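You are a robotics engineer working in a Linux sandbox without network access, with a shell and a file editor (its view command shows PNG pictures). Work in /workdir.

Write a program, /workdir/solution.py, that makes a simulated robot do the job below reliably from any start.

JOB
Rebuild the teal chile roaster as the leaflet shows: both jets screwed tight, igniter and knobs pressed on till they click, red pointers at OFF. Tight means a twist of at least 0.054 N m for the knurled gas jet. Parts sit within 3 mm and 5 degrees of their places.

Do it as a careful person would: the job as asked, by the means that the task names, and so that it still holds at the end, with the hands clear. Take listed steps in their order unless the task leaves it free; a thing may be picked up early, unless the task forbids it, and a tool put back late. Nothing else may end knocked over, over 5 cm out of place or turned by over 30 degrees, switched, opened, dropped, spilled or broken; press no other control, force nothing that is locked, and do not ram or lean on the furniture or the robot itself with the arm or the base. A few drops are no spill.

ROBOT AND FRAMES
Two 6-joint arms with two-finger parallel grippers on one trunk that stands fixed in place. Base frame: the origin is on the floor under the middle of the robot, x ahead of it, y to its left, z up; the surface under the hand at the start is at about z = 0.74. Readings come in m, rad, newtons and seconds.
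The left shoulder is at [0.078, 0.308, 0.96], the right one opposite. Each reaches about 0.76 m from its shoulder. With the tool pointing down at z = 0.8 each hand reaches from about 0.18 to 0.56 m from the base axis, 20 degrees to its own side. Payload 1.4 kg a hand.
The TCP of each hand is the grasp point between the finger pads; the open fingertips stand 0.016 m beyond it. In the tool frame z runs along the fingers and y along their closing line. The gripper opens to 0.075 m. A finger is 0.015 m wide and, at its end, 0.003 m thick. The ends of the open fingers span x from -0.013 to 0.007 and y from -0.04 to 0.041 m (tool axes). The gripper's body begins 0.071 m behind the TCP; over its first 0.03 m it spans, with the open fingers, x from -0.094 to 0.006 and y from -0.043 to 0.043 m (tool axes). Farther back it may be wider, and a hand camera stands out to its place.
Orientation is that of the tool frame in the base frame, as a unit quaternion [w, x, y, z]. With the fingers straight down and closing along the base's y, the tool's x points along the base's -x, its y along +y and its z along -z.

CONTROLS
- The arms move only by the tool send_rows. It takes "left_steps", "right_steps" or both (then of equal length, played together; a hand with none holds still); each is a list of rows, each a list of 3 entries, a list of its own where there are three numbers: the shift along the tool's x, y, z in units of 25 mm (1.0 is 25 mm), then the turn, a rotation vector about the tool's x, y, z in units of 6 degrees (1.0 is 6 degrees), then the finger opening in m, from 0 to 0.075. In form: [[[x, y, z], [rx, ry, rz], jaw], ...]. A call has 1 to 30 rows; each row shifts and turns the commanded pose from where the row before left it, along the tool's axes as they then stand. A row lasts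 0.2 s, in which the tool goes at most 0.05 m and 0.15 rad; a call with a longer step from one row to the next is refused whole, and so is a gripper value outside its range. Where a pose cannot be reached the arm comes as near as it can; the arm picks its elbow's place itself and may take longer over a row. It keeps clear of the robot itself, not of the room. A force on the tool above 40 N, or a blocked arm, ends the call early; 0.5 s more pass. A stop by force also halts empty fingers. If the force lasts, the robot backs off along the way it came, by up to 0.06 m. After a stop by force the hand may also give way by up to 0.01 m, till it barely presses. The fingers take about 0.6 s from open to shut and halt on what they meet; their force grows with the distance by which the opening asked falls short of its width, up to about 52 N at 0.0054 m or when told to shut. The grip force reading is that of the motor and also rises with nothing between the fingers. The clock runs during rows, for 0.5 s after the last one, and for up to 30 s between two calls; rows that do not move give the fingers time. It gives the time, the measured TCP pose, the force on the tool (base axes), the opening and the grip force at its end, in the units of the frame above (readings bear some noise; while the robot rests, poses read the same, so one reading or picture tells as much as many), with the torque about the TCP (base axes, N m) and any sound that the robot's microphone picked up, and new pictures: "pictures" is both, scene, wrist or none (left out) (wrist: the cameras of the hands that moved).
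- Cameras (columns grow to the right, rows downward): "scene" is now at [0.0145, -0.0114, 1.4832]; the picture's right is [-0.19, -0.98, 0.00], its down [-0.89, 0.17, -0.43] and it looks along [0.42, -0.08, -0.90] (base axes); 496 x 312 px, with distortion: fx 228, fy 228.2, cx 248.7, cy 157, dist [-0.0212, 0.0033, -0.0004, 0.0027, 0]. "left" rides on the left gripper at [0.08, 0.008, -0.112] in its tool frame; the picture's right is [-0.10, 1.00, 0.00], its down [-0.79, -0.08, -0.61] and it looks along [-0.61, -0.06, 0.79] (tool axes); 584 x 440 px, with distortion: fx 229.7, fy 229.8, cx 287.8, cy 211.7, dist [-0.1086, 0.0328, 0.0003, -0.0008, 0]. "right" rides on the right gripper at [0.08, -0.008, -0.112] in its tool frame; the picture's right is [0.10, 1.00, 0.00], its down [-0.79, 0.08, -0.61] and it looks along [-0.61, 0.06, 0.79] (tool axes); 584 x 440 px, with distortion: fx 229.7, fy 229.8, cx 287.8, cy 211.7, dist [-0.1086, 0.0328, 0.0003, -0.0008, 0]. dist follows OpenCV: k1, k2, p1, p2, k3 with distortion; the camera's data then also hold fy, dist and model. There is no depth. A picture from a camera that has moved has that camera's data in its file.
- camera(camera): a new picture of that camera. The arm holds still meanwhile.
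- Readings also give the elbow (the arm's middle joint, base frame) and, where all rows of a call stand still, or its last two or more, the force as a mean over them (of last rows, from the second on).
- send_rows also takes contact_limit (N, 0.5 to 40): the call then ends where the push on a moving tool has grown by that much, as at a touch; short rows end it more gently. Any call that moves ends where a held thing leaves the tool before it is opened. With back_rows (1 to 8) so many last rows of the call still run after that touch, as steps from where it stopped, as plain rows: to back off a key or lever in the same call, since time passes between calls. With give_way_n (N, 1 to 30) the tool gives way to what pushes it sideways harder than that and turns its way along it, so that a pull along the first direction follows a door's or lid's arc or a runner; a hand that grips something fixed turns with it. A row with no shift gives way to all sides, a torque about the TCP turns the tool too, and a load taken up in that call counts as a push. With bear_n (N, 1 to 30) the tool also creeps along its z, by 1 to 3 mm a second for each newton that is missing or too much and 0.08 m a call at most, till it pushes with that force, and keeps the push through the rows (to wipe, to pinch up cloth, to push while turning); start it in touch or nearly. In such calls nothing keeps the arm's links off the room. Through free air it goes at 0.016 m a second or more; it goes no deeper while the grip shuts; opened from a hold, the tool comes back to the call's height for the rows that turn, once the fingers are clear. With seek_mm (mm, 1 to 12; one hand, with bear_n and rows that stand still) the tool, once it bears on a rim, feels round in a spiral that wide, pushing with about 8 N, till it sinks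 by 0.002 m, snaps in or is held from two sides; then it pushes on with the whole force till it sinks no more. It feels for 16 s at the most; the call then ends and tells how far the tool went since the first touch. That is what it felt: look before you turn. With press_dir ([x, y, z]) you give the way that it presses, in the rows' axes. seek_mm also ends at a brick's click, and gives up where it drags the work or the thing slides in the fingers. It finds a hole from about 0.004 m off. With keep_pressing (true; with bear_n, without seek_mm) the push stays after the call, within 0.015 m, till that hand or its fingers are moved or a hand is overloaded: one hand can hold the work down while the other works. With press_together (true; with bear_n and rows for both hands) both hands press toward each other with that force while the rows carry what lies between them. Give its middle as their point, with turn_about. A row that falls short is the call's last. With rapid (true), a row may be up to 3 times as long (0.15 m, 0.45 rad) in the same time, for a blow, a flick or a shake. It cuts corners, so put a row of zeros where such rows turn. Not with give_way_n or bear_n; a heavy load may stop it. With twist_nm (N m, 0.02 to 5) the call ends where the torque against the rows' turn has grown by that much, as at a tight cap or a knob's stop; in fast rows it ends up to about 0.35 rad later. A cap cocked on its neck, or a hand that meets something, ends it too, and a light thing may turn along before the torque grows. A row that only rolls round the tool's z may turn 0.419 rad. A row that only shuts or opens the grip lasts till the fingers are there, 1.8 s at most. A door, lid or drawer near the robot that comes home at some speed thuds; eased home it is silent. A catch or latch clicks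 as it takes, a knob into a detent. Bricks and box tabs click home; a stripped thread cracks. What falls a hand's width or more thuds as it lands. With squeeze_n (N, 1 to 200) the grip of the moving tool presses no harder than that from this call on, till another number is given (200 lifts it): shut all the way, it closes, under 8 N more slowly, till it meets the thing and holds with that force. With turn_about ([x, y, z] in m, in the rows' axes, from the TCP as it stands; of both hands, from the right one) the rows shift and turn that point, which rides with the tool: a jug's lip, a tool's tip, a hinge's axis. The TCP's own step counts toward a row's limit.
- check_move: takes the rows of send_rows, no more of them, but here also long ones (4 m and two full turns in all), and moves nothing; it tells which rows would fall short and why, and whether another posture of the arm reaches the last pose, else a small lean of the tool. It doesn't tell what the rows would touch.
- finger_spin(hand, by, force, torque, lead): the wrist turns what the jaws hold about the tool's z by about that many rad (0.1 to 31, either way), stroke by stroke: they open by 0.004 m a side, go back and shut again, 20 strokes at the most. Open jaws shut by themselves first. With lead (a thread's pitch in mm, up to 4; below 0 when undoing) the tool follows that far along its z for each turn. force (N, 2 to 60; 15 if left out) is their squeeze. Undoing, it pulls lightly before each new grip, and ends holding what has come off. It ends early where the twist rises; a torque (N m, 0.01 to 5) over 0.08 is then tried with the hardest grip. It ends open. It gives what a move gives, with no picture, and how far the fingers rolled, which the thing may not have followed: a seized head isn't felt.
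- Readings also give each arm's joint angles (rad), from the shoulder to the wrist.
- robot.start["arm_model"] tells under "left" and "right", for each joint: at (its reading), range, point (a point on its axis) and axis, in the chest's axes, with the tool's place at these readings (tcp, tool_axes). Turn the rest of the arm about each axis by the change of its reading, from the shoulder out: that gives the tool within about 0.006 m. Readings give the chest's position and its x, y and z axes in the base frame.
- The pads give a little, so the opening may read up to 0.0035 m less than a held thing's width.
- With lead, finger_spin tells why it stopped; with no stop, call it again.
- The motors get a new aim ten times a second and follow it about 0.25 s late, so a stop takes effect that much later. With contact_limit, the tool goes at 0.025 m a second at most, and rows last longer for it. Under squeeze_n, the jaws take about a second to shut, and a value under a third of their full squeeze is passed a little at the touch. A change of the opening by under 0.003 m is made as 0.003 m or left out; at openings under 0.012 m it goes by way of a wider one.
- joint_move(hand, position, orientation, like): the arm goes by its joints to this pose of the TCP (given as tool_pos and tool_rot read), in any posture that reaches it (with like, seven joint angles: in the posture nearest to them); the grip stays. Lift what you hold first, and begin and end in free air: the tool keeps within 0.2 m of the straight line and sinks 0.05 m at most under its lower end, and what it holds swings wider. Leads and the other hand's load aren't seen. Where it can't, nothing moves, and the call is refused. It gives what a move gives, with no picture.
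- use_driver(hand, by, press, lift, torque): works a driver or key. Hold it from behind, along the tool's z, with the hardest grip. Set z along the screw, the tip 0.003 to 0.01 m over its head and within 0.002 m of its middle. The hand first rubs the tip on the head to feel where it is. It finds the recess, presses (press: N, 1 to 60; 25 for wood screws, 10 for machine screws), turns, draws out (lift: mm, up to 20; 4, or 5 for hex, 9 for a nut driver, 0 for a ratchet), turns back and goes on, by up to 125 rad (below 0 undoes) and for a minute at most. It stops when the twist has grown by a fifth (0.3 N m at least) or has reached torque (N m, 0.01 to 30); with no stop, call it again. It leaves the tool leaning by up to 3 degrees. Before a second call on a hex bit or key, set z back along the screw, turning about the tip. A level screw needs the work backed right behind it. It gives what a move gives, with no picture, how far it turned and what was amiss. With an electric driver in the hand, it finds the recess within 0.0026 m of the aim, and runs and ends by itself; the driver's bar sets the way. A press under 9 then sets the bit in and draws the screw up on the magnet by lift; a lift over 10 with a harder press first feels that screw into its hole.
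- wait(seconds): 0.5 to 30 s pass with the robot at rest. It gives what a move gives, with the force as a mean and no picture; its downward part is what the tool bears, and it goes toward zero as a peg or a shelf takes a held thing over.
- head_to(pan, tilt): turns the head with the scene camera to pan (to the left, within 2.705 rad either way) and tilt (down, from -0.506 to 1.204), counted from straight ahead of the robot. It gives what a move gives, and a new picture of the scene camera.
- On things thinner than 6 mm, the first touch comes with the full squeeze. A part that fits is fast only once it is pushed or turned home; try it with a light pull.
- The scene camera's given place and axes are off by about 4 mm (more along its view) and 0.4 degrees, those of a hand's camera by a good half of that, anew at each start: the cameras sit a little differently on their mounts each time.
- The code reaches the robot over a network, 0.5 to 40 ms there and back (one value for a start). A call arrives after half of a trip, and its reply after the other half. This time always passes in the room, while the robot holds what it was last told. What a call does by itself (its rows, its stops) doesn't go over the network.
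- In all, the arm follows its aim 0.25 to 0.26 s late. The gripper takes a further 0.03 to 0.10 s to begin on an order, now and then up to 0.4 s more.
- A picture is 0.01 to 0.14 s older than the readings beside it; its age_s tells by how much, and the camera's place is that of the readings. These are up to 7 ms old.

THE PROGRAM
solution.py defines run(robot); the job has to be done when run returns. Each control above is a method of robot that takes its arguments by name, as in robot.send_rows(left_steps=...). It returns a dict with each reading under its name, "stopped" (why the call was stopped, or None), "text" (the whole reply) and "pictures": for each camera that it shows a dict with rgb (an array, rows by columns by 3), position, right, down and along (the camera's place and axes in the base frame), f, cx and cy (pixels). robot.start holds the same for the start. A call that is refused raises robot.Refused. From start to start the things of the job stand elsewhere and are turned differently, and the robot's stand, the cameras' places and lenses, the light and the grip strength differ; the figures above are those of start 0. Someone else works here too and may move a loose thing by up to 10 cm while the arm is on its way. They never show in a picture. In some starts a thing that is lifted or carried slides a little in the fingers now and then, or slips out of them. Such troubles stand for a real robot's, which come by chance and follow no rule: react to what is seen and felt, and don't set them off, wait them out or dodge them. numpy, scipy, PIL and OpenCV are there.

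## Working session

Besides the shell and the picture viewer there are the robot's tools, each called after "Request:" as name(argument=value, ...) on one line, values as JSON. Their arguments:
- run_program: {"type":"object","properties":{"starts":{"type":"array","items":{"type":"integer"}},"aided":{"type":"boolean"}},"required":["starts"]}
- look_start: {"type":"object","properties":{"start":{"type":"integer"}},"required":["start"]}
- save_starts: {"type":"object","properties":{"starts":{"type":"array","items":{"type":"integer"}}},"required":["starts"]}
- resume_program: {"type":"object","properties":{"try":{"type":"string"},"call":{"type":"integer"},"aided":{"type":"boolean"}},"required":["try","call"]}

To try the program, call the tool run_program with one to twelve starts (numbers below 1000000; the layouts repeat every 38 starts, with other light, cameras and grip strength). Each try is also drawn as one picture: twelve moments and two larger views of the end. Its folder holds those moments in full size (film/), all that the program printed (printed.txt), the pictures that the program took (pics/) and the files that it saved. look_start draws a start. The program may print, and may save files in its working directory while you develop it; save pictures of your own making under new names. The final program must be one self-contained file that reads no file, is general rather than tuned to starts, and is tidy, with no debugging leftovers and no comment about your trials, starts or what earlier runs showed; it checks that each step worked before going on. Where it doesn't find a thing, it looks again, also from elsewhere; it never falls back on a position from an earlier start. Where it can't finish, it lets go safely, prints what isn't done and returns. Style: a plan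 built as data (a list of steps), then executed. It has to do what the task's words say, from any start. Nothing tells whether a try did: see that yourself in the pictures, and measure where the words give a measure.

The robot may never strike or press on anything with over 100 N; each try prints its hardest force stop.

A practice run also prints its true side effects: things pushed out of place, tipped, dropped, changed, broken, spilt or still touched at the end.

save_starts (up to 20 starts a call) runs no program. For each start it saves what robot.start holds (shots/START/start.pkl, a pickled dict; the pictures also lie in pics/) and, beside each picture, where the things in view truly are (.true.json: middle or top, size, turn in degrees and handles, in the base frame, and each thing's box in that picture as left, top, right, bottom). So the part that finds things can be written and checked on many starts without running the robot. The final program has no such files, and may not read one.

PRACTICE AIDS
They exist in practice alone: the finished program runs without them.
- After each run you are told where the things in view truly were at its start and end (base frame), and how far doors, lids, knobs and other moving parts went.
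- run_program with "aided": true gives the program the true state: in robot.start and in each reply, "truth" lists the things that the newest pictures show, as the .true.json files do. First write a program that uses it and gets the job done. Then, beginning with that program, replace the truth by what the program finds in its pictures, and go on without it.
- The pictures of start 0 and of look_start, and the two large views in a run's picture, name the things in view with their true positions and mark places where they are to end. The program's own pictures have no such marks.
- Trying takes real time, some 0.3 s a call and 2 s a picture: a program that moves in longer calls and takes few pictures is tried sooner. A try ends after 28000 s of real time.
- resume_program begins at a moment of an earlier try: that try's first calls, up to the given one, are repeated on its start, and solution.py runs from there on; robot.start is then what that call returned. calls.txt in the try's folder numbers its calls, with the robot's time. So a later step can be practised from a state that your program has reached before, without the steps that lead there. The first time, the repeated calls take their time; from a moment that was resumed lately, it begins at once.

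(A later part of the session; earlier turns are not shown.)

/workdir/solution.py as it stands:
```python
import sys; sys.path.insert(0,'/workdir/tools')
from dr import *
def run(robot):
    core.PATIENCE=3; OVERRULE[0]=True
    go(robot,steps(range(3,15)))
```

```bash
cd /workdir/src; cat 70_arm* 80_bench*
```

```text
# ------------------------------------------------------------------ an arm

TRAVEL_HEIGHT = 845.0    # nothing of the hand or its load goes lower between two places
EASY_BEND = 0.85         # an elbow that is bent less reads badly and may stall
TRUNK = (170, 860)       # the hand is kept ahead of this x or above this z
DITHER = np.outer([1, -0.85, 0.7, -0.55, 0.4, -0.25, 0.1, 0], [12, 16, -16, 16, 16, 16]) / 1000


class Arm:
    """Moves one arm between true poses, through its joint angles."""

    def __init__(self, robot, side, calibration):
        self.robot, self.side, self.calibration = robot, side, calibration
        self.take(robot.start)
        self.mount = inv(forward(side, self.q)[0]) @ camera_pose(robot.start["pictures"][side])
        self.lens_shift = np.zeros(3)
        self.command = self.q     # the joint angles last asked for
        self.bias = np.zeros(6)   # by how much they lead the readings at rest
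        self.jaw = 75.0           # the opening asked for
        self.load = None          # the part in the hand
        self.hold = None          # the grip that holds it
        self.held = np.eye(4)     # its pose in the tool frame
        self.weight = 0.0         # how much of it the arm bears
        self.clicks = 0

    def take(self, reply):
        read = frame(1000 * np.array(reply[self.side + "_tool_pos"]))
        w, x, y, z = reply[self.side + "_tool_rot"]
        read[:3, :3] = Rotation.from_quat([x, y, z, w]).as_matrix()
        self.reply, self.q = reply, inverse(self.side, read)
        self.width = 1000 * reply[self.side + "_width"]

    @property
    def pose(self):
        return self.calibration.pose(self.side, self.q)

    def heading(self, point):
        return np.degrees(np.arctan2(*(point - SHOULDER[self.side])[1::-1]))

    def angles(self, poses, least_bend=LOW[2]):
        return self.calibration.angles(self.side, poses, least_bend)

    def strain(self, poses):
        """A cost for each pose that grows near the arm's limits and is infinite beyond them."""
        q = self.angles(poses, 0.0)
        margin = np.minimum(q - LOW, HIGH - q).min(-1)
        bend = np.minimum(q[..., 2], inverse(self.side, poses)[..., 2])
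        room = (carry(poses, HAND_CORNERS)[..., ::2] - TRUNK).max(-1).min(-1)
        cost = (100 * np.maximum(0, 1.05 - bend) ** 2 + 300 * np.maximum(0, 0.22 - margin) ** 2
                + 0.1 * np.maximum(0, 25 - room) ** 2 + 20 * np.maximum(0, -2.0 - q[..., 1]))
        return np.where((margin > 0.03) & (bend > LOW[2]) & (room > 5), cost, np.inf)

    def aim(self, pose, force=(0, 0, 0), least_bend=LOW[2]):
        """The joint angles to ask for, for the hand to carry its load at a pose and push so."""
        q = np.clip(self.angles(pose, least_bend), LOW, HIGH)
        lift = np.array([0, 0, self.weight])
        wrench = np.r_[lift + force, np.cross(pose[:3, :3] @ self.held[:3, 3], lift)]
        return q + self.bias + forward(self.side, q)[1].T @ wrench / STIFFNESS

    def play(self, path, **options):
        """Send one row for each set of joint angles."""
        for first in range(0, len(path), 30):
            rows, pose = [], forward(self.side, self.command)[0]
            for self.command in np.clip(path[first:first + 30], LOW - 0.03, HIGH + 0.01):
                step = inv(pose) @ forward(self.side, self.command)[0]
                pose = pose @ step
                turn = Rotation.from_matrix(step[:3, :3]).as_rotvec(degrees=True)
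                rows.append([(step[:3, 3] / 25).tolist(), (turn / 6).tolist(), self.jaw / 1000])
            self.take(self.robot.send_rows(**{self.side + "_steps": rows}, **options))
            self.clicks += any(sound in self.reply["text"] for sound in ("snap", "click"))
            if self.reply["stopped"]:
                self.command = self.q
                raise Trouble(f"the {self.side} arm stopped: {self.reply['stopped']}")

    def paced(self, path, pace):
        """Rows through these joint angles at up to so many mm a row, easing in and out."""
        path = np.array([self.command, *path])
        poses = [forward(self.side, q)[0] for q in path]
        steps = np.array([twist(b, a) for a, b in zip(poses, poses[1:])])
        costs = np.max([norm(steps[:, :3]), 320 * norm(steps[:, 3:]),
                        250 * abs(np.diff(path, axis=0)).max(1)], 0) / pace
        marks = np.r_[0, np.cumsum(costs + 1e-6)]
        count = int(np.ceil(marks[-1])) + 2
        speeds = np.minimum(1, np.minimum(np.arange(count), np.arange(count)[::-1]) * 0.4 + 0.3)
        times = np.cumsum(speeds) / speeds.sum() * marks[-1]
        return np.transpose([np.interp(times, marks, joint) for joint in path.T])

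    def follow(self, path, pace=40.0):
        self.play(self.paced(path, pace))

    def straight(self, start, end):
        """Joint angles along a line. Where it rises, the elbow is not stretched further."""
        lower = min(start, end, key=lambda pose: pose[2, 3])
        upright = norm(twist(end, start)[:2]) < 3
        least_bend = min(EASY_BEND, self.angles(lower)[2] - 0.15) if upright else 0
        step = twist(end, start)
        count = int(max(norm(step[:3]) / 15, norm(step[3:]) / 0.06)) + 1
        return [self.aim(nudge(start, step * k / count), least_bend=max(LOW[2], least_bend))
                for k in range(1, count + 1)]

    def line(self, pose, pace=25.0):
        self.follow(self.straight(self.pose, pose), pace)

    def outline(self):
        """Points on the hand and its load, in the tool frame."""
        load = [carry(self.held, self.load.kind.surface)] if self.load else []
        return np.vstack([*hand_points(round(self.width)), *load])

    def travel(self, pose, relief):
        """Go straight up, across above everything on the way, and straight down to the pose."""
        points, floor = self.outline(), TRAVEL_HEIGHT

        def aloft(T):
            return raised(T, max(0, floor - carry(T, points)[:, 2].min()))

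        def eased(T):
            return self.calibration.pose(self.side, self.angles(aloft(T), EASY_BEND))

        for floor in np.arange(floor, 1000, 12):
            q0, q1 = self.angles(eased(self.pose)), self.angles(eased(pose))
            across = np.array([eased(self.calibration.pose(self.side, q))
                               for q in np.linspace(q0, q1, int(abs(q1 - q0).max() / 0.05) + 2)])
            if relief.clearance(across, points, 22).min() > 20:
                break
        self.follow(self.straight(self.pose, aloft(self.pose)) + [self.aim(T) for T in across]
                    + self.straight(aloft(pose), pose))

    def settle(self, pose, within=0.6, tries=4, point=(0, 0, 0)):
        """Shake the joints' friction off and correct until a point of the hand is in place."""
        for k in range(tries):
            self.play(self.aim(pose) + DITHER if k else
                      [*self.paced([self.aim(pose)], 20)[:-1], *self.aim(pose) + DITHER])
            lag = np.clip(self.angles(pose), LOW, HIGH) - self.q
            self.bias = np.clip(self.bias + (0.5 if k else 0.8) * lag, -0.08, 0.08)
            error = carry(pose, point) - carry(self.pose, point)
            if norm(error[:2]) < within and abs(error[2]) < 2 * within:
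                break

    def relax(self):
        """Stop pushing and carrying, so that the arm does not spring when it lets go."""
        self.weight = 0.0
        self.follow([self.q + self.bias], 20)

    def grip(self, opening, **options):
        self.jaw = float(np.clip(opening, 0, 75))
        self.play([self.command], **options)

    def shoot(self, bodies):
        picture = self.robot.camera(camera=self.side)["pictures"][self.side]
        self.q = inverse(self.side, camera_pose(picture) @ inv(self.mount))
        self.calibration.moved_to(self.side, self.q)
        shot = Shot(picture, None)
        self.locate(shot, bodies)
        return shot

    def locate(self, shot, bodies):
        """Give a shot the camera's pose and the bodies in view, as they are known by now."""
        hand = self.pose
        load = [(self.load.kind.shape, hand @ self.held)] if self.load else []
        shot.pose = hand @ frame(self.lens_shift) @ self.mount
        shot.bodies = [(hand_shape(round(self.width)), hand), *load, *bodies]

    def spread_at(self, point):
        """The covariance with which the camera tells the pose of a thing at this point."""
        return self.calibration.spread(self.calibration.sensitivity(self.side, self.q, point))


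# --------------------------------------------------------------- the bench

TABLE_PLACES = grid((490, 0), (330, 570), 3).reshape(-1, 3)
VIEW_ATTITUDES = np.array([hand_pose((0, 0, 0), yaw, lean) @ at(0, 0, 0, roll)
                           for yaw in range(-75, 76, 25) for lean in range(0, 61, 5)
                           for roll in range(-90, 91, 30)])


class Bench:
    """Both arms, and what their cameras have told about the things on the table."""

    def __init__(self, robot):
        self.robot, self.calibration = robot, Calibration()
        self.arms = [Arm(robot, side, self.calibration) for side in SHOULDER]
        self.loose = []     # parts that lie about
        self.fitted = []    # steps whose parts sit on their seats
        self.last_place = {}    # where each kind of part was last known to be
        self.surveyed = False    # whether the roaster has been looked for since it was last seen

    @property
    def roaster(self):
        return self.calibration.place(ROASTER)

    @property
    def carrier(self):
        """The arm that holds a part, if any does."""
        return next((arm for arm in self.arms if arm.load), None)

    def fixtures(self, without=None):
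        return ([(landmark.shape, self.calibration.place(landmark)) for landmark in LANDMARKS]
                + [(step.kind.shape, self.roaster @ step.seat) for step in self.fitted
                   if step is not without])

    def bodies(self, without=None):
        return self.fixtures(without) + [(part.kind.shape, part.pose) for part in self.loose
                                         if part is not without]

    def relief(self, without=None):
        return Relief([*self.bodies(without), (KEEP_OUT, self.calibration.place(BOARD))])

    def free_seats(self, kind):
        return [self.roaster @ step.seat for step in PLAN
                if step.kind is kind and step not in self.fitted]

    def homes(self, kind):
        return [self.calibration.place(STAND) @ home for home in kind.homes]

    def nearer_arm(self, point):
        return min(self.arms, key=lambda arm: norm(point - SHOULDER[arm.side]))

    # Moving the cameras

    def park(self, arm):
        sign = np.sign(SHOULDER[arm.side][1])
        pose = hand_pose((250, 450 * sign, 960), 40 * sign, 10)
        if norm(arm.pose[:3, 3] - pose[:3, 3]) > 60:
            arm.travel(pose, self.relief())

    def move(self, arm, pose):
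        """Get the other arm out of the way and bring this one to a pose."""
        self.park(self.arms[arm is self.arms[0]])
        arm.travel(pose, self.relief())

    def viewpoint(self, arm, point, distance, direction):
        """A pose from which the hand camera sees a point past the fingers, about so."""
        attitudes = at(0, 0, 0, arm.heading(point)) @ VIEW_ATTITUDES
        sights = attitudes[:, :3, :3] @ (-0.27, 0, 0.96)
        slant = np.degrees(np.arccos(np.clip(sights @ direction / norm(direction), -1, 1)))
        relief, points, options = self.relief(), arm.outline(), []
        for back in (0, 30, 60, 120):
            poses = attitudes.copy()
            poses[:, :3, 3] = point - (distance + back) * sights - poses[:, :3, :3] @ arm.mount[:3, 3]
            cost = slant + 0.15 * back + 3 * arm.strain(poses) + 3 * norm(arm.angles(poses) - arm.q)
            cost[relief.clearance(poses, points, 22) < 20] = np.inf
            options.append((cost.min(), poses[cost.argmin()]))
        cost, pose = min(options, key=lambda option: option[0])
        if cost == np.inf:
            raise Unseen("no view of the place can be reached")
        return pose

    def look(self, arm, point, distance, direction=(0, 0, -1)):
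        if not arm.load:
            arm.jaw = 75.0
        self.move(arm, self.viewpoint(arm, point, distance, np.array(direction)))
        arm.play([arm.command])
        return self.shoot(arm)

    def shoot(self, arm):
        """Take a picture and correct the calibration by the landmarks in it."""
        shot = arm.shoot(self.bodies())
        shot.landmarks = [landmark for landmark in LANDMARKS if self.sight(arm, shot, landmark)]
        self.surveyed &= ROASTER not in shot.landmarks
        return shot

    # Landmarks

    def sight(self, arm, shot, landmark, reach=0):
        """Measure a landmark where it is expected, or up to so far from there."""
        calibration = self.calibration
        calibration.doubt(landmark, 0.15, 0.04)
        expected = calibration.place(landmark)
        H = calibration.sensitivity(arm.side, arm.q, expected[:3, 3], landmark)
        doubt = calibration.spread(H)
        try:
            fits = [fit_edges(shot, landmark, expected, 4 * doubt, (6, 4, 2, 2))]
            if fits[0].score < 0.65:
                fits += [fit_edges(shot, landmark, expected, 4 * doubt, (16, 12, 8, 6, 4, 2, 2))]
            if reach and fits[-1].score < 0.55:
                fits += [fit_edges(shot, landmark, guess, 4 * doubt + spread(10, 1, 0.2, 3),
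                                   (10, 8, 6, 4, 3, 2, 2))
                         for guess in landmark.candidates(shot, expected, reach, reach / 10,
                                                          range(-9, 10, 3), 5)]
        except Unseen:
            return False
        fit = max(fits, key=lambda fit: fit.score)
        seen = twist(fit.pose, expected)
        surprise = seen @ inv(doubt) @ seen
        note("sight " + landmark.name, shot, landmark, fit, seen, surprise)
        if fit.score < 0.42 or fit.count < 60 or (surprise > 30 and fit.score < 0.55):
            return False
        if surprise > 30:
            calibration.doubt(landmark, norm(seen[:2]), abs(np.degrees(seen[5])))
        calibration.update(H, seen, fit.information / (4 if landmark is ROASTER else 16))
        arm.locate(shot, self.bodies())
        return True

    def survey_roaster(self, arm):
        for distance, direction in ((240, (0, 0, -1)), (320, (0, 0, -1)), (220, (1, 0, -2))):
            shot = self.look(arm, carry(self.roaster, (-30, 0, 0)), distance, direction)
            if ROASTER in shot.landmarks or self.sight(arm, shot, ROASTER, 55):
                self.surveyed = True
                return
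        self.find_landmarks()
        raise Trouble("the roaster was not where it had been")

    def find_landmarks(self):
        """Find the roaster, the board and the stand with the head's camera."""
        for arm in self.arms:
            self.park(arm)
        missing = list(LANDMARKS)
        for pan, tilt in ((0, 0.95), (0.35, 0.85), (-0.35, 0.85)):
            picture = self.robot.head_to(pan=pan, tilt=tilt)["pictures"]["scene"]
            shot = Shot(picture, camera_pose(picture))
            for landmark in list(missing):
                fit = overview(shot, landmark)
                note("overview " + landmark.name, shot, landmark, fit)
                if fit.score > 0.35:
                    self.calibration.put(landmark, fit.pose, 8, 1.5)
                    missing.remove(landmark)
            if not missing:
                return
        raise Trouble(f"the {missing[0].name} is not in sight")

    def place_lens(self, arm):
        """Measure where the hand camera sits, by its own fingers over the bare table."""
        sign = np.sign(SHOULDER[arm.side][1])
        for y in (300, 360, 240):
            self.move(arm, hand_pose((260, y * sign, 910), -90 * sign))
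            shot, hand = arm.shoot([]), arm.pose
            fit = fit_edges(shot, Fingers(arm.width), hand, spread(3, 3, 0.01, 0.01), (10, 6, 4, 2, 2))
            note("fingers", shot, None, fit, (inv(fit.pose) @ hand)[:3, 3])
            if fit.score > 0.55:
                arm.lens_shift += (inv(fit.pose) @ hand)[:3, 3]
                return
        raise Trouble(f"the {arm.side} fingers can't be made out")

    # Parts

    def rest(self, kind, pose):
        """The pose in which a part would lie about here, and whether it would lie level."""
        seats = [seat for seat in self.free_seats(kind) if abs(seat[2, 3] - pose[2, 3]) < 3]
        for home in self.homes(kind) + seats:
            if norm(home[:2, 3] - pose[:2, 3]) < 6 and pose[2, 2] > 0.98:
                return at(*pose[:2, 3], home[2, 3], yaw_of(pose)), True
        ground = Relief(self.fixtures())
        for rest in kind.rests:
            if abs(rest[2, 2] - pose[2, 2]) < 0.5:
                placed = pose @ inv(rest)
                under = carry(rest, kind.surface)
                high = ground.height(carry(placed, under[under[:, 2] < 2])).max()
                if abs(high - placed[2, 3]) < 5 and ground.height(circle(placed[:3, 3], 4, 3)).min() > high - 1:
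                    return at(*placed[:2, 3], high, yaw_of(placed)) @ rest, True
        return pose, False

    def examine(self, arm, shot, kind, pose):
        """Fit a part to a picture, starting from about this pose."""
        for reaches in ((9, 6, 4, 3, 2), (3, 2, 2)):
            pose, level = self.rest(kind, kind.best_turn(shot, pose))
            doubt = spread(6, 0.5, 0.5, 8) if level else spread(6, 3, 8, 8)
            fit = fit_edges(shot, kind, pose, doubt + arm.spread_at(pose[:3, 3]), reaches)
            pose = fit.pose
        return fit

    def remeasure(self, arm, shot, part):
        """Fit a known part anew, or forget it if the picture does not show it there."""
        fit = best_nearby(lambda pose: self.examine(arm, shot, part.kind, pose), part.pose)
        note("again " + part.kind.name, shot, part.kind, fit)
        if fit.score > 0.45:
            part.pose = self.rest(part.kind, fit.pose)[0]
        else:
            self.forget(part)
        return fit

    def forget(self, part):
        self.loose.remove(part)
        self.last_place[part.kind] = part.pose[:3, 3]

    def missing(self, kind):
        there = self.loose + self.fitted + [arm.load for arm in self.arms if arm.load]
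        return kind.count - sum(thing.kind is kind for thing in there)

    def take_stock(self, arm, shot):
        """Measure the known parts in a picture anew, and look for those that are missing."""
        shot.blank(self.fixtures())
        for part in [part for part in self.loose if part.kind.in_view(shot, part.pose)]:
            self.remeasure(arm, shot, part)
        arm.locate(shot, self.bodies())
        shot.blank(self.bodies())
        for kind in KINDS:
            self.admit(arm, shot, kind, self.homes(kind))
            if self.missing(kind):
                places = self.open_places(shot)
                self.admit(arm, shot, kind, [guess for rest in kind.rests for guess in
                                             kind.guesses(shot, headings(rest, ROUND, 15), places, 4)])

    def open_places(self, shot):
        """Places in a picture where no known part lies."""
        places = TABLE_PLACES.copy()
        places[:, 2] = Relief(self.fixtures()).height(places)
        places = places[(self.relief().height(places) == places[:, 2]) & (norm(places - shot.eye) < 420)]
        return places[shot.inside(shot.project(places))]

    def admit(self, arm, shot, kind, guesses):
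        """Take on the missing parts that a picture shows near these guesses, the clearest first."""
        def evidence(fit):
            return fit.score + kind.likeness(shot, fit.pose)[0]

        fits = [self.examine(arm, shot, kind, guess) for guess in guesses
                if self.missing(kind) and kind.in_view(shot, guess)]
        for fit in sorted(fits, key=evidence, reverse=True):
            note("stock " + kind.name, shot, kind, fit, evidence(fit))
            new = all(norm((part.pose - fit.pose)[:3, 3]) > 10 for part in self.loose if part.kind is kind)
            if new and self.missing(kind) and fit.score > 0.45 and evidence(fit) > kind.enough:
                self.loose.append(Part(kind, self.rest(kind, fit.pose)[0]))
                arm.locate(shot, self.bodies())
                shot.blank([(kind.shape, fit.pose)])

    def survey_parts(self):
        for landmark, x in ((STAND, -20), (STAND, 160), (BOARD, -110), (BOARD, 70)):
            point = carry(self.calibration.place(landmark), (x, 0, 10))
            arm = self.nearer_arm(point)
            self.take_stock(arm, self.look(arm, point, 260))

    def search(self, kind):
        """The loose parts of a kind. If none is known, look over the table, nearest places first."""
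        near = self.last_place.get(kind, self.roaster[:3, 3])
        points = grid((460, 0), (220, 420), (220, 210)).reshape(-1, 3) + (0, 0, TABLE + 20)
        points = [near, *sorted(points, key=lambda point: norm(point - near))]
        while not (parts := [part for part in self.loose if part.kind is kind]):
            if not points:
                raise Trouble(f"no {kind.name} is to be found")
            arm = self.nearer_arm(points[0])
            self.take_stock(arm, self.look(arm, points.pop(0), 260))
        return parts

    def inspect(self, arm, kind, pose):
        """Measure a part on the roaster from two sides. Gives its pose there, if it was seen."""
        doubt, seen = spread(3, 3, 4, 5), False
        for side in (-1, 1):
            middle = carry(self.roaster @ pose, kind.surface.mean(0))
            shot = self.look(arm, middle, 150 + kind.radius, (0.3, 0.8 * side, -1))
            guess = self.roaster @ pose
            fit = best_nearby(lambda start: fit_edges(shot, kind, guess, doubt, (8, 5, 3, 2, 2), start), guess)
            note("inspect " + kind.name, shot, kind, fit)
            if fit.score > 0.4:
                pose, seen = inv(self.roaster) @ fit.pose, True
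                doubt = inv(inv(doubt) + fit.information / 4) + spread(0.4, 0.4, 0.4, 0.4)
        return pose if seen else None


def best_nearby(fit_from, pose):
    """The fit from a pose or, if that one is poor, from a little to the side if that is better."""
    fit = fit_from(pose)
    if fit.score > 0.7:
        return fit
    others = [fit_from(at(*shift, 0) @ pose) for shift in ((5, 0), (-5, 0), (0, 5), (0, -5))]
    return max([fit, *others], key=lambda other: other.score + 0.05 * (other is fit))


def overview(shot, landmark):
    """The best fit of a landmark anywhere in a picture of the whole table."""
    fits = [Fit(None, 0.0, 0, None)]
    for yaw in (0, 180) if landmark is ROASTER else (0,):
        middle = at(520, 0, landmark.level, yaw)
        for rough in landmark.candidates(shot, middle, (200, 420), 12, (-5, 5), 2):
            fits += [fit_edges(shot, landmark, guess, spread(10, 2, 0.5, 5), (6, 4, 3, 2, 2))
                     for guess in landmark.candidates(shot, rough, 16, 4, range(-15, 16, 3), 1)]
    return max(fits, key=lambda fit: fit.score)
```

```bash
cd /workdir/src; cat 82_route* 90_plan* 95_run*
```

```text
# ----------------------------------------------------- planning the grasps

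EXTRA_MOVE = 25.0    # the cost of setting a part down once more
CRAMPED, HOPELESS = 80.0, 200.0


def hand_costs(arm, poses, opening, relief):
    """What it costs to bring the open hand down to each of these poses."""
    lean = np.degrees(np.arccos(np.clip(-poses[..., 2, 2], -1, 1)))
    gaze = np.degrees(np.arccos(np.clip(poses[..., 2, :3] @ (0.54, 0, -0.84), -1, 1)))
    cost = (arm.strain(poses) + 0.5 * np.minimum(arm.strain(raised(poses, 25)), 100)
            + 0.15 * lean + 0.3 * np.maximum(0, gaze - 80))
    near = (cost < np.inf) & (lean < 74)
    tips, rest = hand_points(opening)
    for points, margin, room, price in ((tips, 1, 1.5, 100), (tips, 2, 0, 2), (tips, 4, 0, 0.5),
                                        (rest, 4, 3, 30), (rest, 9, 15, 0.5)):
        lack = np.maximum(0, room - relief.clearance(poses[near], points, margin))
        cost[near] += price * np.minimum(lack, 10)
    return np.where(near, cost, np.inf)


class Route:
    """The cheapest way of a part to its seat, if need be with a new grasp on the way."""

    def __init__(self, bench, part, step):
        self.part, self.kind, self.arm = part, part.kind, bench.carrier
        self.relief = bench.relief(without=part)
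        self.ways = list(itertools.product(bench.arms, self.kind.grips))
        self.stations = [bench.roaster @ step.seat]
        self.solve()
        if self.cost > EXTRA_MOVE + 10:
            self.stations += self.spare_seats(bench) + self.spare_places(bench)
            self.solve()

    def spare_seats(self, bench):
        others = [other.pose for other in bench.loose if other is not self.part]
        return [seat @ at(0, 0, 0, turn) for seat in bench.free_seats(self.kind)
                if all(norm((seat - pose)[:3, 3]) > 20 for pose in others)
                for turn in self.kind.spare_turns]

    def spare_places(self, bench):
        """Poses on bare table near the robot."""
        radius = self.kind.radius
        places = grid((380, 0), (160, 420), 20).reshape(-1, 3) + (0, 0, TABLE)
        places = places[(self.relief.height(places, radius + 25) == TABLE) & (places[:, 0] > 180 + radius)]
        if len(places) == 0 or self.kind.spare_turns:
            return []
        crowding = sum(self.relief.height(places, radius + more) > TABLE for more in (50, 80))
        merit = -abs(places[:, 0] - 300) - abs(abs(places[:, 1]) - 200) / 2 - 60 * crowding
        return [frame(places[k]) @ attitude for k in best_apart(places, merit, 120, 5)
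                for attitude in headings(self.kind.rests[-1], self.kind.symmetry, 30)]

    def costs(self, arm, grip, pose, grasps, relief):
        """Rows for the part's equal turns, and columns for the grasps."""
        return hand_costs(arm, pose @ self.kind.turns[:, None] @ grasps, grip.opening, relief)

    def solve(self):
        """Find what it costs to go on from each station, and from that the best next move."""
        tables = [np.array([self.costs(arm, grip, station, grip.poses, self.relief).min(0)
                            for station in self.stations]) for arm, grip in self.ways]
        onward = np.r_[0, np.full(len(self.stations) - 1, np.inf)]
        for _ in range(4):
            after = [(1.5 * table + onward[:, None]).min(0) for table in tables]
            again = np.min([(table + then).min(1) for table, then in zip(tables, after)], 0)
            onward = np.minimum(onward, again + EXTRA_MOVE)
        if self.arm and self.arm.load:
            self.choose_station(onward)
        else:
            self.choose_grasp(after)

    def choose_grasp(self, after):
        options = []
        for (arm, grip), then in zip(self.ways, after):
            cost = self.costs(arm, grip, self.part.pose, grip.poses, self.relief) + then
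            turn, grasp = np.unravel_index(cost.argmin(), cost.shape)
            options.append((cost.min(), arm, grip, self.kind.turns[turn] @ grip.poses[grasp]))
        self.cost, self.arm, self.grip, self.grasp = min(options, key=lambda option: option[0])

    def choose_station(self, onward):
        """Where to set the part down as it now sits in the hand, and at which of its equal turns."""
        cost = np.array([self.costs(self.arm, self.arm.hold, station, inv(self.arm.held)[None], self.relief)
                         for station in self.stations])[..., 0] * 1.5 + onward[:, None]
        station, turn = np.unravel_index(cost.argmin(), cost.shape)
        self.cost, self.final = cost.min(), station == 0
        self.station = self.stations[station] @ self.kind.turns[turn]


RAKE = Grip(np.array([at(-gap, 0, 7) @ frame(w=(0, np.radians(tilt), 0)) @ pinch((9, 0, 0), yaw, lean)
                      for gap in (3, 5, 7) for tilt in (0, 10) for yaw in (90, 270) for lean in (-15, 0, 15, 30)]),
            0, 18)


def plan_rake(bench, part):
    """Cost, arm, first pose and pull of the best way to roll a lying part to where it can be taken."""
    kind, relief, options = part.kind, bench.relief(without=part), []
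    middle = carry(part.pose, kind.shape[0].core().mean(0))
    ground = at(*middle[:2], middle[2] - kind.radius, yaw_of(part.pose @ inv(ALONG_X)))
    for arm, heading in itertools.product(bench.arms, (60, 75, 90, 105, 120, 240, 255, 270, 285, 300)):
        way = (ground @ at(0, 0, 0, heading))[:3, 0]
        starts = np.vstack([ground @ at(x, 0, 0, heading) @ RAKE.poses for x in (-6, 0, 6)])
        lead = np.tile(carry(RAKE.poses, PADS[:3, 3][None])[:, 0, 0], 3)
        first = hand_costs(arm, starts, RAKE.opening, relief) + 3 * lead + 0.1 * abs(heading % 180 - 90)
        worst = 0
        for length in (8, 13, 20, 30, 42) if first.min() < 2 * HOPELESS else ():
            pull = frame(length * way)
            worst = np.maximum(worst, hand_costs(arm, pull @ starts, RAKE.opening, relief))
            cost = first + worst + min(
                hand_costs(arm, pull @ part.pose @ grip.poses, grip.opening, relief).min() for grip in kind.grips)
            options.append((cost.min() - 0.1 * length, arm, starts[cost.argmin()], pull))
    return min(options, key=lambda option: option[0], default=(np.inf, None, None, None))


# ---------------------------------------------------------------- the plan

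@dataclass(eq=False)
class Step:
    name: str
    kind: Kind
    seat: np.ndarray
    fasten: object = None


def slot(angle):
    return at(0, 0, 0, angle) @ at(101.65, 0, 1, 180)


PLAN = [
    Step("screw in the left gas jet", JET, at(*STUDS[0], 3), screw),
    Step("screw in the right gas jet", JET, at(*STUDS[1], 3), screw),
    Step("press in the igniter", IGNITER, at(*SOCKET, 2), press),
    Step("set the burner body over the jets", BURNER, at(0, 0, 0)),
    Step("set on the large flame ring", LARGE_RING, at(0, 0, 24)),
    Step("set on the large flame cover", LARGE_COVER, at(0, 0, 32)),
    Step("set on the small flame ring", SMALL_RING, at(0, 0, 36)),
    Step("set on the small flame cover", SMALL_COVER, at(0, 0, 44)),
    Step("put in the back left pan support", SUPPORT, slot(45)),
    Step("put in the back right pan support", SUPPORT, slot(315)),
    Step("put in the front left pan support", SUPPORT, slot(135)),
    Step("put in the front right pan support", SUPPORT, slot(225)),
    Step("press on the left knob", KNOB, at(*STEMS[0], 3), press),
    Step("press on the right knob", KNOB, at(*STEMS[1], 3), press),
    Step("lay the screen on the supports", SCREEN, at(0, 0, 70.5, -90)),
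]


# ---------------------------------------------------------- doing the plan

PATIENCE = 8    # troubles that one piece of work may meet


def get_bearings(bench):
    bench.find_landmarks()
    for arm in bench.arms:
        bench.place_lens(arm)
        bench.survey_roaster(arm)


def seat_part(bench, step):
    for _ in range(12):
        (deliver if bench.carrier else fetch)(bench, step)
        if step in bench.fitted:
            return
    raise Trouble(f"the {step.kind.name} does not get nearer to its seat")


def recover(bench, trouble):
    """After a trouble: stop pushing, see what the hands still hold, and lift them clear."""
    for arm in bench.arms:
        arm.bias, arm.command = np.zeros(6), arm.q
        if arm.pose[2, 3] > 930 and not arm.load:
            continue
        arm.play([arm.command] * 3)
        if arm.load and not arm.hold.fits(arm.width):
            bench.last_place[arm.load.kind], arm.load = np.r_[arm.pose[:2, 3], TABLE + 30], None
        arm.weight = arm.load.kind.weight if arm.load else 0.0
        if not arm.load and arm.jaw == 0:
            arm.grip(arm.width + 12)
        arm.line(raised(arm.pose, 30))
    if isinstance(trouble, Unseen):
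        bench.survey_roaster(bench.carrier or bench.nearer_arm(bench.roaster[:3, 3]))


def persist(bench, work, *arguments):
    """Do a piece of work, and after a trouble go on with it from where things then stand."""
    trouble = None
    for _ in range(PATIENCE):
        try:
            if trouble:
                recover(bench, trouble)
            return work(bench, *arguments)
        except (Trouble, bench.robot.Refused) as error:
            note("TROUBLE", str(error))
            trouble = error
    raise Trouble(str(trouble))


def stand_back(bench):
    """Put back what a hand still holds, and take both hands out of the way."""
    if bench.carrier:
        put(bench, bench.carrier, inv(bench.roaster) @ bench.carrier.load.pose)
    for arm in bench.arms:
        bench.park(arm)


def run(robot):
    bench, todo = Bench(robot), list(PLAN)
    try:
        for work in (get_bearings, bring_roaster, Bench.survey_parts):
            persist(bench, work)
        for step in PLAN:
            persist(bench, seat_part, step)
            if step.fasten:
                persist(bench, step.fasten, step)
            todo.remove(step)
    except Trouble as trouble:
        print(f"Stopped, because {trouble}. Not done:", *(step.name for step in todo), sep="\n- ")
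    try:
        persist(bench, stand_back)
    except Trouble as trouble:
        print(f"The hands are not out of the way, because {trouble}.")
```

```bash
cd /workdir/src; cat 84_skills*; cat ../tools/dr.py ../tools/build.py ../tools/ed.py
```

```text
# --------------------------------------------------------- moving the parts

HOPS = [(0, 0), (1, 0), (-1, 0), (0, 1), (0, -1), (0, 0),
        (2, 0), (-2, 0), (1, 1), (-1, -1), (1, -1), (-1, 1), (0, 0)]


def clear_height(grip, grasp, top):
    """By how much the fingers have to rise from a grasp to be clear of what they straddle."""
    return top + 9 - carry(grasp, hand_points(grip.opening)[0])[:, 2].min()


def top_of(kind, pose):
    return carry(pose, kind.surface)[:, 2].max()


def hover(bench, arm, grip, pose):
    """Bring the open hand to rest at a pose above a grasp, and take a picture."""
    arm.jaw = grip.opening
    bench.move(arm, pose)
    arm.settle(pose, tries=1)
    return bench.shoot(arm)


def reach_down(arm, grasp, height):
    """Bring the open hand down to a grasp from that height."""
    if norm((grasp - arm.pose)[:2, 3]) > 2:
        arm.settle(raised(grasp, height), 1.5, 2, PADS[:3, 3])
    arm.line(grasp)
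    arm.settle(grasp, 0.8, 3, PADS[:3, 3])
    note("reached", twist(arm.pose, grasp))
    if arm.pose[2, 3] > grasp[2, 3] + 4:
        raise Trouble("something is in the fingers' way")


def close_on(arm, grip, grasp, height):
    """Go down to a grasp and take hold. Gives the pose of the still open hand."""
    reach_down(arm, grasp, height)
    reached = arm.pose
    arm.grip(0, squeeze_n=grip.squeeze)
    note("gripped", arm.width, grip.width, twist(arm.pose, grasp))
    if not grip.fits(arm.width):
        raise Trouble("the fingers did not close on the part")
    return reached


def let_go(arm, grip, height):
    arm.relax()
    arm.grip(grip.opening)
    arm.load = None
    arm.line(raised(arm.pose, height))


def approach(bench, arm, part, grip, grasp):
    """Measure a part anew from above a grasp on it. Gives the hand's pose for it and the height."""
    planned = part.pose @ grasp
    height = clear_height(grip, planned, top_of(part.kind, part.pose))
    pose = bench.remeasure(arm, hover(bench, arm, grip, raised(planned, height)), part).pose @ grasp
    moved = twist(pose, planned)
    if part not in bench.loose or norm(moved[:3]) > 12 or norm(moved[3:]) > 0.25:
        raise Trouble(f"the {part.kind.name} is not where it was")
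    return pose, height


def pick(bench, route):
    arm, part, grip = route.arm, route.part, route.grip
    grasp, height = approach(bench, arm, part, grip, route.grasp)
    reached = close_on(arm, grip, grasp, height)
    # The fingers square the part up between them, but not along their faces.
    offset = twist(inv(reached @ PADS) @ grasp @ PADS, np.eye(4)) * (1, 0, 1, 0, 1, 0)
    bench.forget(part)
    arm.load, arm.hold, arm.weight = part, grip, part.kind.weight
    arm.held = PADS @ nudge(np.eye(4), offset) @ inv(route.grasp @ PADS)
    arm.line(raised(arm.pose, part.kind.lift + 10))


def rake(bench, part):
    """Roll a lying part out into the open, with one fingertip behind it and the other ahead."""
    cost, arm, start, pull = plan_rake(bench, part)
    note("rake", cost, start, pull)
    if cost > 2 * HOPELESS:
        bench.forget(part)
        raise Trouble(f"no finger gets behind the {part.kind.name}")
    start, height = approach(bench, arm, part, RAKE, inv(part.pose) @ start)
    reach_down(arm, start, height)
    arm.line(pull @ start, 4)
    arm.settle(pull @ start, tries=1)
    part.pose = pull @ part.pose
    arm.line(raised(arm.pose, height + 10))
    bench.remeasure(arm, bench.shoot(arm), part)


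def fetch(bench, step):
    """Take up the part for a step that is easiest to bring to its seat, or first set it free."""
    route = min((Route(bench, part, step) for part in bench.search(step.kind)),
                key=lambda route: route.cost)
    note("route", route.cost, route.arm.side, route.part.pose, route.part.pose @ route.grasp)
    if route.cost > CRAMPED and tilt_of(route.part.pose) > 80:
        rake(bench, route.part)
    elif route.cost < HOPELESS:
        pick(bench, route)
    else:
        bench.forget(route.part)
        raise Trouble(f"the {step.kind.name} lies where no hand can take it")


def measure_load(arm, shot):
    """Fit the part in the hand, which may have slid between the pads."""
    if not arm.hold.fits(arm.width):
        raise Trouble(f"the {arm.load.kind.name} is no longer in the hand")
    hand, kind = arm.pose, arm.load.kind
    lever = np.eye(6)
    lever[:3, 3:] = np.cross(np.eye(3), (arm.held - PADS)[:3, 3]).T
    lever = np.kron(np.eye(2), hand[:3, :3]) @ lever
    doubt = lever @ np.diag(np.r_[2, 0.7, 1.2, np.radians([1.5, 3, 2])] ** 2) @ lever.T
    guess = hand @ arm.held
    fit = best_nearby(lambda start: fit_edges(shot, kind, guess, doubt, (9, 6, 4, 3, 2, 2), start), guess)
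    note("load " + kind.name, shot, kind, fit, twist(inv(hand) @ fit.pose, arm.held))
    if fit.score > 0.4:
        arm.held = inv(hand) @ fit.pose


def lower(arm, pose, height):
    """Let the load down with a shake and lean on it a little. Gives the height where it stays."""
    path = [arm.aim(raised(pose, z)) for z in np.linspace(height, 0, int(height / 4.5) + 2)[1:]]
    arm.weight = 0.0
    arm.play(np.vstack([q + 0.6 * DITHER for q in [*path, arm.aim(pose, (0, 0, -2.5))]]))
    return (arm.pose @ arm.held - pose @ arm.held)[2, 3]


def put(bench, arm, station):
    """Set the load down at a pose in the roaster's frame. If it rests too high, try around there."""
    def hand(height=0.0, shift=(0, 0)):
        return at(*shift, height) @ bench.roaster @ station @ inv(arm.held)

    part, kind, depths = arm.load, arm.load.kind, []
    on_roaster = station[2, 3] > -20
    bench.move(arm, hand(kind.lift + 8))
    for hop in HOPS:
        arm.weight = kind.weight
        arm.settle(hand(kind.lift + 8), tries=1)
        shot = bench.shoot(arm)
        measure_load(arm, shot)
        if on_roaster and ROASTER not in shot.landmarks and not bench.surveyed:
            raise Unseen("the roaster is not where it was")
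        ahead = (hand() @ arm.held - shot.pose)[:2, 3]
        shift = kind.play * np.array([ahead, ahead[::-1] * (-1, 1)]).T @ hop / norm(ahead)
        arm.settle(hand(kind.lift, shift), 0.5, 4, arm.held[:3, 3])
        note("poised", bench, arm, station, shift)
        depths.append(lower(arm, hand(0, shift), kind.lift))
        note("lowered", bench, arm, station, depths[-1])
        if not on_roaster or depths[-1] < max(2.7, max(depths) - 3.5):
            break
    part.pose = arm.pose @ arm.held
    let_go(arm, arm.hold, clear_height(arm.hold, arm.pose, top_of(kind, part.pose)))
    bench.loose.append(part)
    return part


def confirm(bench, arm, step, part):
    """Look whether a part sits on its seat, and book it so."""
    pose = bench.inspect(arm, step.kind, inv(bench.roaster) @ part.pose)
    if pose is None:
        bench.forget(part)
        raise Trouble(f"the {step.kind.name} is not on its seat")
    off, turn = (pose - step.seat)[:3, 3], wrap(yaw_of(inv(step.seat) @ pose), step.kind.symmetry)
    note("confirm", off, tilt_of(pose), turn)
    part.pose = bench.roaster @ pose
    if norm(off[:2]) > 2.6 or abs(off[2]) > 3 or tilt_of(pose) > step.kind.lean or (
            abs(turn) > 4.5 and step.kind.symmetry != ROUND):
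        raise Trouble(f"the {step.kind.name} does not sit right")
    bench.loose.remove(part)
    bench.fitted.append(step)


def deliver(bench, step):
    """Bring the part in the hand to its seat, or to where a hand can take it better."""
    arm = bench.carrier
    route = Route(bench, arm.load, step)
    note("station", route.cost, route.final, route.station)
    station = route.station if route.cost < 2 * HOPELESS else arm.load.pose
    part = put(bench, arm, inv(bench.roaster) @ station)
    if route.final and station is route.station:
        confirm(bench, arm, step, part)
    else:
        part.pose = bench.rest(part.kind, part.pose)[0]


# ----------------------------------------------------- fastening the parts

SWING = 109.0    # degrees that the wrist rolls to either side


def take_seated(bench, arm, grip, grasp, top):
    """Take hold of something on the roaster, by a grasp and below a top in the roaster's frame."""
    height = clear_height(grip, grasp, top)
    shot = hover(bench, arm, grip, raised(bench.roaster @ grasp, height))
    if ROASTER not in shot.landmarks and not bench.surveyed:
        raise Unseen("the roaster is not where it was")
    close_on(arm, grip, bench.roaster @ grasp, height)
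    return height


def screw(bench, step):
    """Screw a jet down in strokes of the wrist, until it holds against three fresh grips running."""
    def grasp(yaw):
        point = carry(bench.roaster @ step.seat, (0, 0, max(0.5, 3 - turned / 360)))
        return pinch(point, arm.heading(point) + yaw)

    def roll(start, angle):
        """Turn clockwise. Gives the twist in N m, as the motor and the joint's lag tell it."""
        arm.play([arm.aim(grasp(yaw)) for yaw in np.linspace(start, start - angle, angle // 8 + 2)[1:]])
        lag = (arm.command - arm.bias - arm.q)[5]
        return (arm.reply[arm.side + "_torque"][2] + lag * STIFFNESS[5] / 1000) / 2

    def regrip(yaw):
        """Open, roll back if the wrist is near its limit, and close again."""
        arm.relax()
        arm.grip(grip.opening)
        if yaw < 31 - SWING:
            arm.follow([arm.aim(grasp(back)) for back in np.linspace(yaw, SWING, 20)], 46)
            yaw = SWING
        arm.settle(grasp(yaw), 1.2, 2)
        arm.grip(0, squeeze_n=grip.squeeze)
        if not grip.fits(arm.width):
            raise Trouble("the fingers did not close on the jet")
        return yaw

    grip, turned, holds, last_hold = Grip(None, 13.7, 23, 30), 0, 0, 0
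    arm = bench.nearer_arm(carry(bench.roaster, step.seat[:3, 3]))
    take_seated(bench, arm, grip, inv(bench.roaster) @ grasp(-20), top_of(JET, step.seat))
    arm.grip(grip.opening)
    idle, yaw = np.mean([roll(start, 20) for start in (-20, -40, -60)]), -80
    while holds < 3:
        if turned > 1700:
            raise Trouble("the jet does not get tight")
        if yaw < 31 - SWING or (holds and last_hold == turned):
            yaw = regrip(yaw)
        angle = 31 if 45 < turned < 1000 and not holds else 8
        effort = roll(yaw, angle) - idle
        yaw, turned = yaw - angle, turned + angle
        if effort > 0.1:
            holds, last_hold = holds + 1, turned
        elif turned > last_hold + 32:
            holds = 0
        note("screw", turned, effort, idle, arm.width, twist(arm.pose, grasp(yaw)))
    let_go(arm, grip, 25)


def press(bench, step):
    """Push a part home, harder and harder until it clicks."""
    grip, relief = step.kind.grips[-1], bench.relief(without=step)
    grasps = (step.seat @ step.kind.turns[:, None] @ grip.poses).reshape(-1, 4, 4)
    costs = np.array([hand_costs(arm, bench.roaster @ grasps, grip.opening, relief) for arm in bench.arms])
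    side, best = np.unravel_index(costs.argmin(), costs.shape)
    arm = bench.arms[side]
    note("press", costs.min(), arm.side, bench.roaster @ grasps[best])
    height = take_seated(bench, arm, grip, grasps[best], top_of(step.kind, step.seat))
    pose, clicks = arm.pose, arm.clicks
    for force in range(8, 37, 4):
        arm.follow([arm.aim(pose, (0, 0, -force))], 15)
        arm.play([arm.command] * 2)
        note("push", force, twist(arm.pose, pose), arm.clicks - clicks)
        if arm.clicks > clicks:
            return let_go(arm, grip, height)
    raise Trouble(f"the {step.kind.name} does not click")


# ------------------------------------------------------ sliding the roaster

STRETCH = 12.0    # by so much the arm gives before the roaster follows


def drag(arm, shift):
    """Pull what the hand holds along the table, building up the force that it takes."""
    goal, force = frame(shift) @ arm.pose, 9.0
    for _ in range(14):
        left = (goal - arm.pose)[:3, 3] * (1, 1, 0)
        if left @ shift < 8 * norm(shift):
            break
        way = left / norm(left)
        pose = frame(-way * max(0, norm(left) - 20)) @ goal
        arm.follow([arm.aim(pose, way * force + (0, 0, 6))], 15)
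        force = np.clip(force + 0.15 * (pose - arm.pose)[:3, 3] @ way, 0, 17)
    note("drag", arm.pose, twist(arm.pose, goal), force, arm.width)


def towing_grasp(bench, arm):
    """A grasp on the fitting that is nearest to the robot on the roaster's middle line."""
    yaw, sign = yaw_of(bench.roaster), -np.sign(SHOULDER[arm.side][1])
    if abs(yaw) < 90:
        point, yaw, grip = (*SOCKET, 1.0), 45 * sign, Grip(None, 18.8, 33)
    else:
        point, yaw, grip = (42.6, 0, 0.5), wrap(yaw + 180) + 90 * sign, Grip(None, 4.8, 19)
    grasps = pinches(carry(bench.roaster, point), [yaw], range(0, 50, 3))
    cost = arm.strain(grasps) + arm.strain(raised(grasps, 20)) + 0.5 * tilt_of(grasps)
    if cost.min() == np.inf:
        raise Trouble("the roaster is out of reach")
    return grip, inv(bench.roaster) @ grasps[cost.argmin()]


def bring_roaster(bench):
    """Slide the roaster straight in, to where upright hands can work on it."""
    arm = bench.nearer_arm(bench.roaster[:3, 3])
    lane = carry(bench.roaster, (-32, 0, 0))[1]
    goal = 345 if abs(yaw_of(bench.roaster)) < 90 else 320
    for _ in range(6):
        if bench.roaster[0, 3] < goal + 18:
            return
        grip, grasp = towing_grasp(bench, arm)
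        take_seated(bench, arm, grip, grasp, 9)
        start = arm.pose
        try:
            drag(arm, np.array([max(-100, goal - bench.roaster[0, 3]) - STRETCH,
                                np.clip(lane - start[1, 3], -10, 10), 0]))
            arm.relax()
        finally:
            bench.calibration.put(ROASTER, frame((arm.pose - start)[:3, 3]) @ bench.roaster, 6, 3)
        let_go(arm, grip, 35)
        if ROASTER not in bench.shoot(arm).landmarks:
            bench.survey_roaster(arm)
    raise Trouble("the roaster does not come within reach")


"""logging harness around core.run for practice runs"""
import sys; sys.path.insert(0,'/workdir/tools')
from dv import *
import dv, core, traceback
LOG=[None]; BENCH=[None]; T0=time.time()
def say(*a):
    print(f'#{REC[0].n} t{REC[0].t:.0f}',*a,file=LOG[0],flush=True)
class Rec2(Rec):
    def __getattr__(s,name):
        if name.startswith('_'): raise AttributeError(name)
        if name=='Refused': return s._r.Refused
        def f(**k):
            try: r=getattr(s._r,name)(**k)
            except s._r.Refused as e: s.n+=1; say('REFUSED',name,str(e)[:300]); raise
            s.n+=1; s.log.append((name,{a:b for a,b in k.items() if 'steps' not in a},{a:b for a,b in r.items() if a not in('pictures','text')})); s.t=r.get('time_s',s.t)
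            if r.get('truth') is not None and r.get('pictures'): s.truth=r['truth']
            extra=' | '.join(l for l in r['text'].split('\n') if l.strip() and not l.startswith(('left_','right_','chest','time_s','head pan','left joints','right joints','stops so far')))
            if extra and name not in('camera','head_to') or r.get('stopped'): say('   **',name,extra[:300])
            return r
        return f
NAMES={getattr(core,v).name:k for k,v in KINDNAMES.items()}
def middle(kind): return np.r_[((kind.surface.min(0)+kind.surface.max(0))/2)[:2],HEIGHT[kind.name]/2]
def versus(kind,pose):
    c=carry(pose,middle(kind)); ts=[t for t in REC[0].truth if t['name']==NAMES[kind.name]]
    if not ts: return ''
    t=min(ts,key=lambda t:norm(1000*np.array(t['centre'])-c)); p=1000*np.array(t['centre'])
    out='| err %s'%(c-p)
    R=[x for x in REC[0].truth if x['name']=='chile roaster']
    if R:
        R=true_roaster(R); l=carry(inv(R),p)
        if abs(l[0]+32)<150 and abs(l[1])<130: out+=' rel %s true %s'%(carry(inv(BENCH[0].roaster),c)-l,l-(0,0,middle(kind)[2]))
    out+=' tilt %.0f'%t['tilt']
    if kind.symmetry!=ROUND: out+=' dyaw %.1f'%wrap(yaw_of(pose)-yaw_of(part_pose(t)),180)
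    return out
def show(x):
    return fmt(x) if isinstance(x,np.ndarray) and x.shape==(4,4) else fmtw(x) if isinstance(x,np.ndarray) and x.shape==(6,) else '%.2f'%x if isinstance(x,float) else x
PICS={}
def keep(tag,shot,pose):
    rec=REC[0]
    if id(shot.rgb) not in PICS: PICS[id(shot.rgb)]=(shot.rgb,cv2.imencode('.jpg',shot.rgb,[cv2.IMWRITE_JPEG_QUALITY,97,cv2.IMWRITE_JPEG_SAMPLING_FACTOR,cv2.IMWRITE_JPEG_SAMPLING_FACTOR_444])[1])
    rec.notes.append(dict(tag=tag,n=rec.n,jpg=PICS[id(shot.rgb)][1],pic=dict(f=shot.focal[0],fy=shot.focal[1],cx=shot.centre[0],cy=shot.centre[1],dist=shot.dist),cam=shot.pose.copy(),
        bodies=[(shape_name(s),p) for s,p in shot.bodies],pose=pose,truth=rec.truth,roaster=BENCH[0].roaster,width=[a.width for a in BENCH[0].arms]))
    for k in list(PICS)[:-3]: del PICS[k]
def shape_name(s):
    for m in (*KINDS,*LANDMARKS):
        if m.shape is s: return m.name
    return next(w for w in range(-5,82) if hand_shape(w) is s)
def named(n): return hand_shape(n) if isinstance(n,int) else next(m for m in (*KINDS,*LANDMARKS) if m.name==n).shape
def reshot(n): return Shot(dict(n['pic'],rgb=cv2.imdecode(n['jpg'],1)),n['cam'],[(named(s),p) for s,p in n['bodies']])
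def _note(tag,*a):
    if len(a)>=3 and isinstance(a[2],Fit):
        shot,model,fit=a[:3]
        if fit.pose is None: return say(tag,'none')
        if tag.startswith('sight') and (fit.count<60 or (model is not ROASTER and fit.score<0.42)): return
        if tag.startswith('stock') and fit.score<0.3: return
        extra=versus(model,fit.pose) if isinstance(model,Kind) else ''
        R=[x for x in REC[0].truth if x['name']=='chile roaster']
        if model is ROASTER and R: extra='| err '+fmtw(twist(BENCH[0].roaster,true_roaster(R)))
        say(tag,*([] if tag.startswith('sight') else [fmt(fit.pose)]),'s%.2f n%d'%(fit.score,fit.count),*map(show,a[3:]),extra); keep(tag,shot,fit.pose)
    elif tag in('poised','lowered'):
        b,arm,station,x=a; say(tag,fmtw(twist(inv(b.roaster)@arm.pose@arm.held,station)),show(x),'w%.1f'%arm.width,'bend %.2f'%arm.q[2])
    else: say(tag,*map(show,a))
core.note=_note
_Bench=core.Bench
def go(robot,body=None,state=None):
    LOG[0]=open('log.txt','w')
    class B(_Bench):
        def __new__(cls,r):
            if state:
                b=pickle.load(open(glob.glob('/workdir/runs/'+state)[0],'rb')); b.robot._r=robot; REC[0]=b.robot
            else: b=_Bench(r)
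            BENCH[0]=b; return b
    REC[0]=Rec2(robot); core.Bench=B
    persist=core.persist
    def logged(bench,work,*a):
        say('=====',work.__name__,*[s.name for s in a],'real %.0f cpu %.0f'%(time.time()-T0,time.process_time())); return persist(bench,work,*a)
    core.persist=logged
    try:
        if body: body(B(REC[0]))
        else: core.run(REC[0])
    except Exception: traceback.print_exc(); traceback.print_exc(file=LOG[0])
    finally:
        say('end real %.0f cpu %.0f'%(time.time()-T0,time.process_time())); pickle.dump(REC[0].notes,open('notes.pkl','wb')); pickle.dump(REC[0].log[1:],open('log.pkl','wb'))
HEIGHT={'gas jet':16,'igniter':32,'burner body':43,'large flame ring':14,'large flame cover':12,'small flame ring':14,'small flame cover':14,'pan support':77,'gas knob':28,'roasting screen':36}
def truly(step):
    k=step.kind; m=middle(k).copy(); m[2]=HEIGHT[k.name]/2; R=[x for x in REC[0].truth if x['name']=='chile roaster']
    ts=[t for t in REC[0].truth if t['name']==NAMES[k.name]]
    if not R or not ts: return None
    offs=[(carry(inv(true_roaster(R)),1000*np.array(t['centre']))-carry(step.seat,m),t['tilt']) for t in ts]
    return min(offs,key=lambda o:norm(o[0]))
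_confirm=core.confirm
OVERRULE=[False]
def confirm2(bench,arm,step,part):
    try: _confirm(bench,arm,step,part); ok=True
    except Trouble as e: ok=False; err=e
    t=truly(step)
    if t is not None:
        good=norm(t[0][:2])<4 and abs(t[0][2])<2.5 and t[1]<5
        say('verdict',ok,good,t[0],t[1])
        if good and not ok and OVERRULE[0]:
            if part in bench.loose: bench.loose.remove(part)
            bench.fitted.append(step); return
    if not ok: raise err
core.confirm=confirm2
def steps(ks):
    def body(b):
        for work in (get_bearings,bring_roaster,Bench.survey_parts): core.persist(b,work)
        for k in ks:
            try:
                core.persist(b,seat_part,PLAN[k])
                if PLAN[k].fasten: core.persist(b,PLAN[k].fasten,PLAN[k])
            except Trouble as e:
                say('TROUBLE GIVEN UP',e); core.persist(b,stand_back)
        core.persist(b,stand_back)
    return body
import glob,sys
src=''.join(open(f).read() for f in sorted(glob.glob('/workdir/src/*.py')))
open('/workdir/tools/core.py','w').write(src)
if 'final' in sys.argv: open('/workdir/solution.py','w').write(src.rstrip()+'\n')
print(src.count('\n'),'lines')
import glob
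def sub(a,b,count=1):
    hits=[(f,open(f).read()) for f in sorted(glob.glob('/workdir/src/*.py'))]
    hits=[(f,s) for f,s in hits if a in s]
    n=sum(s.count(a) for f,s in hits)
    assert n==count,(n,a)
    for f,s in hits: open(f,'w').write(s.replace(a,b))
```

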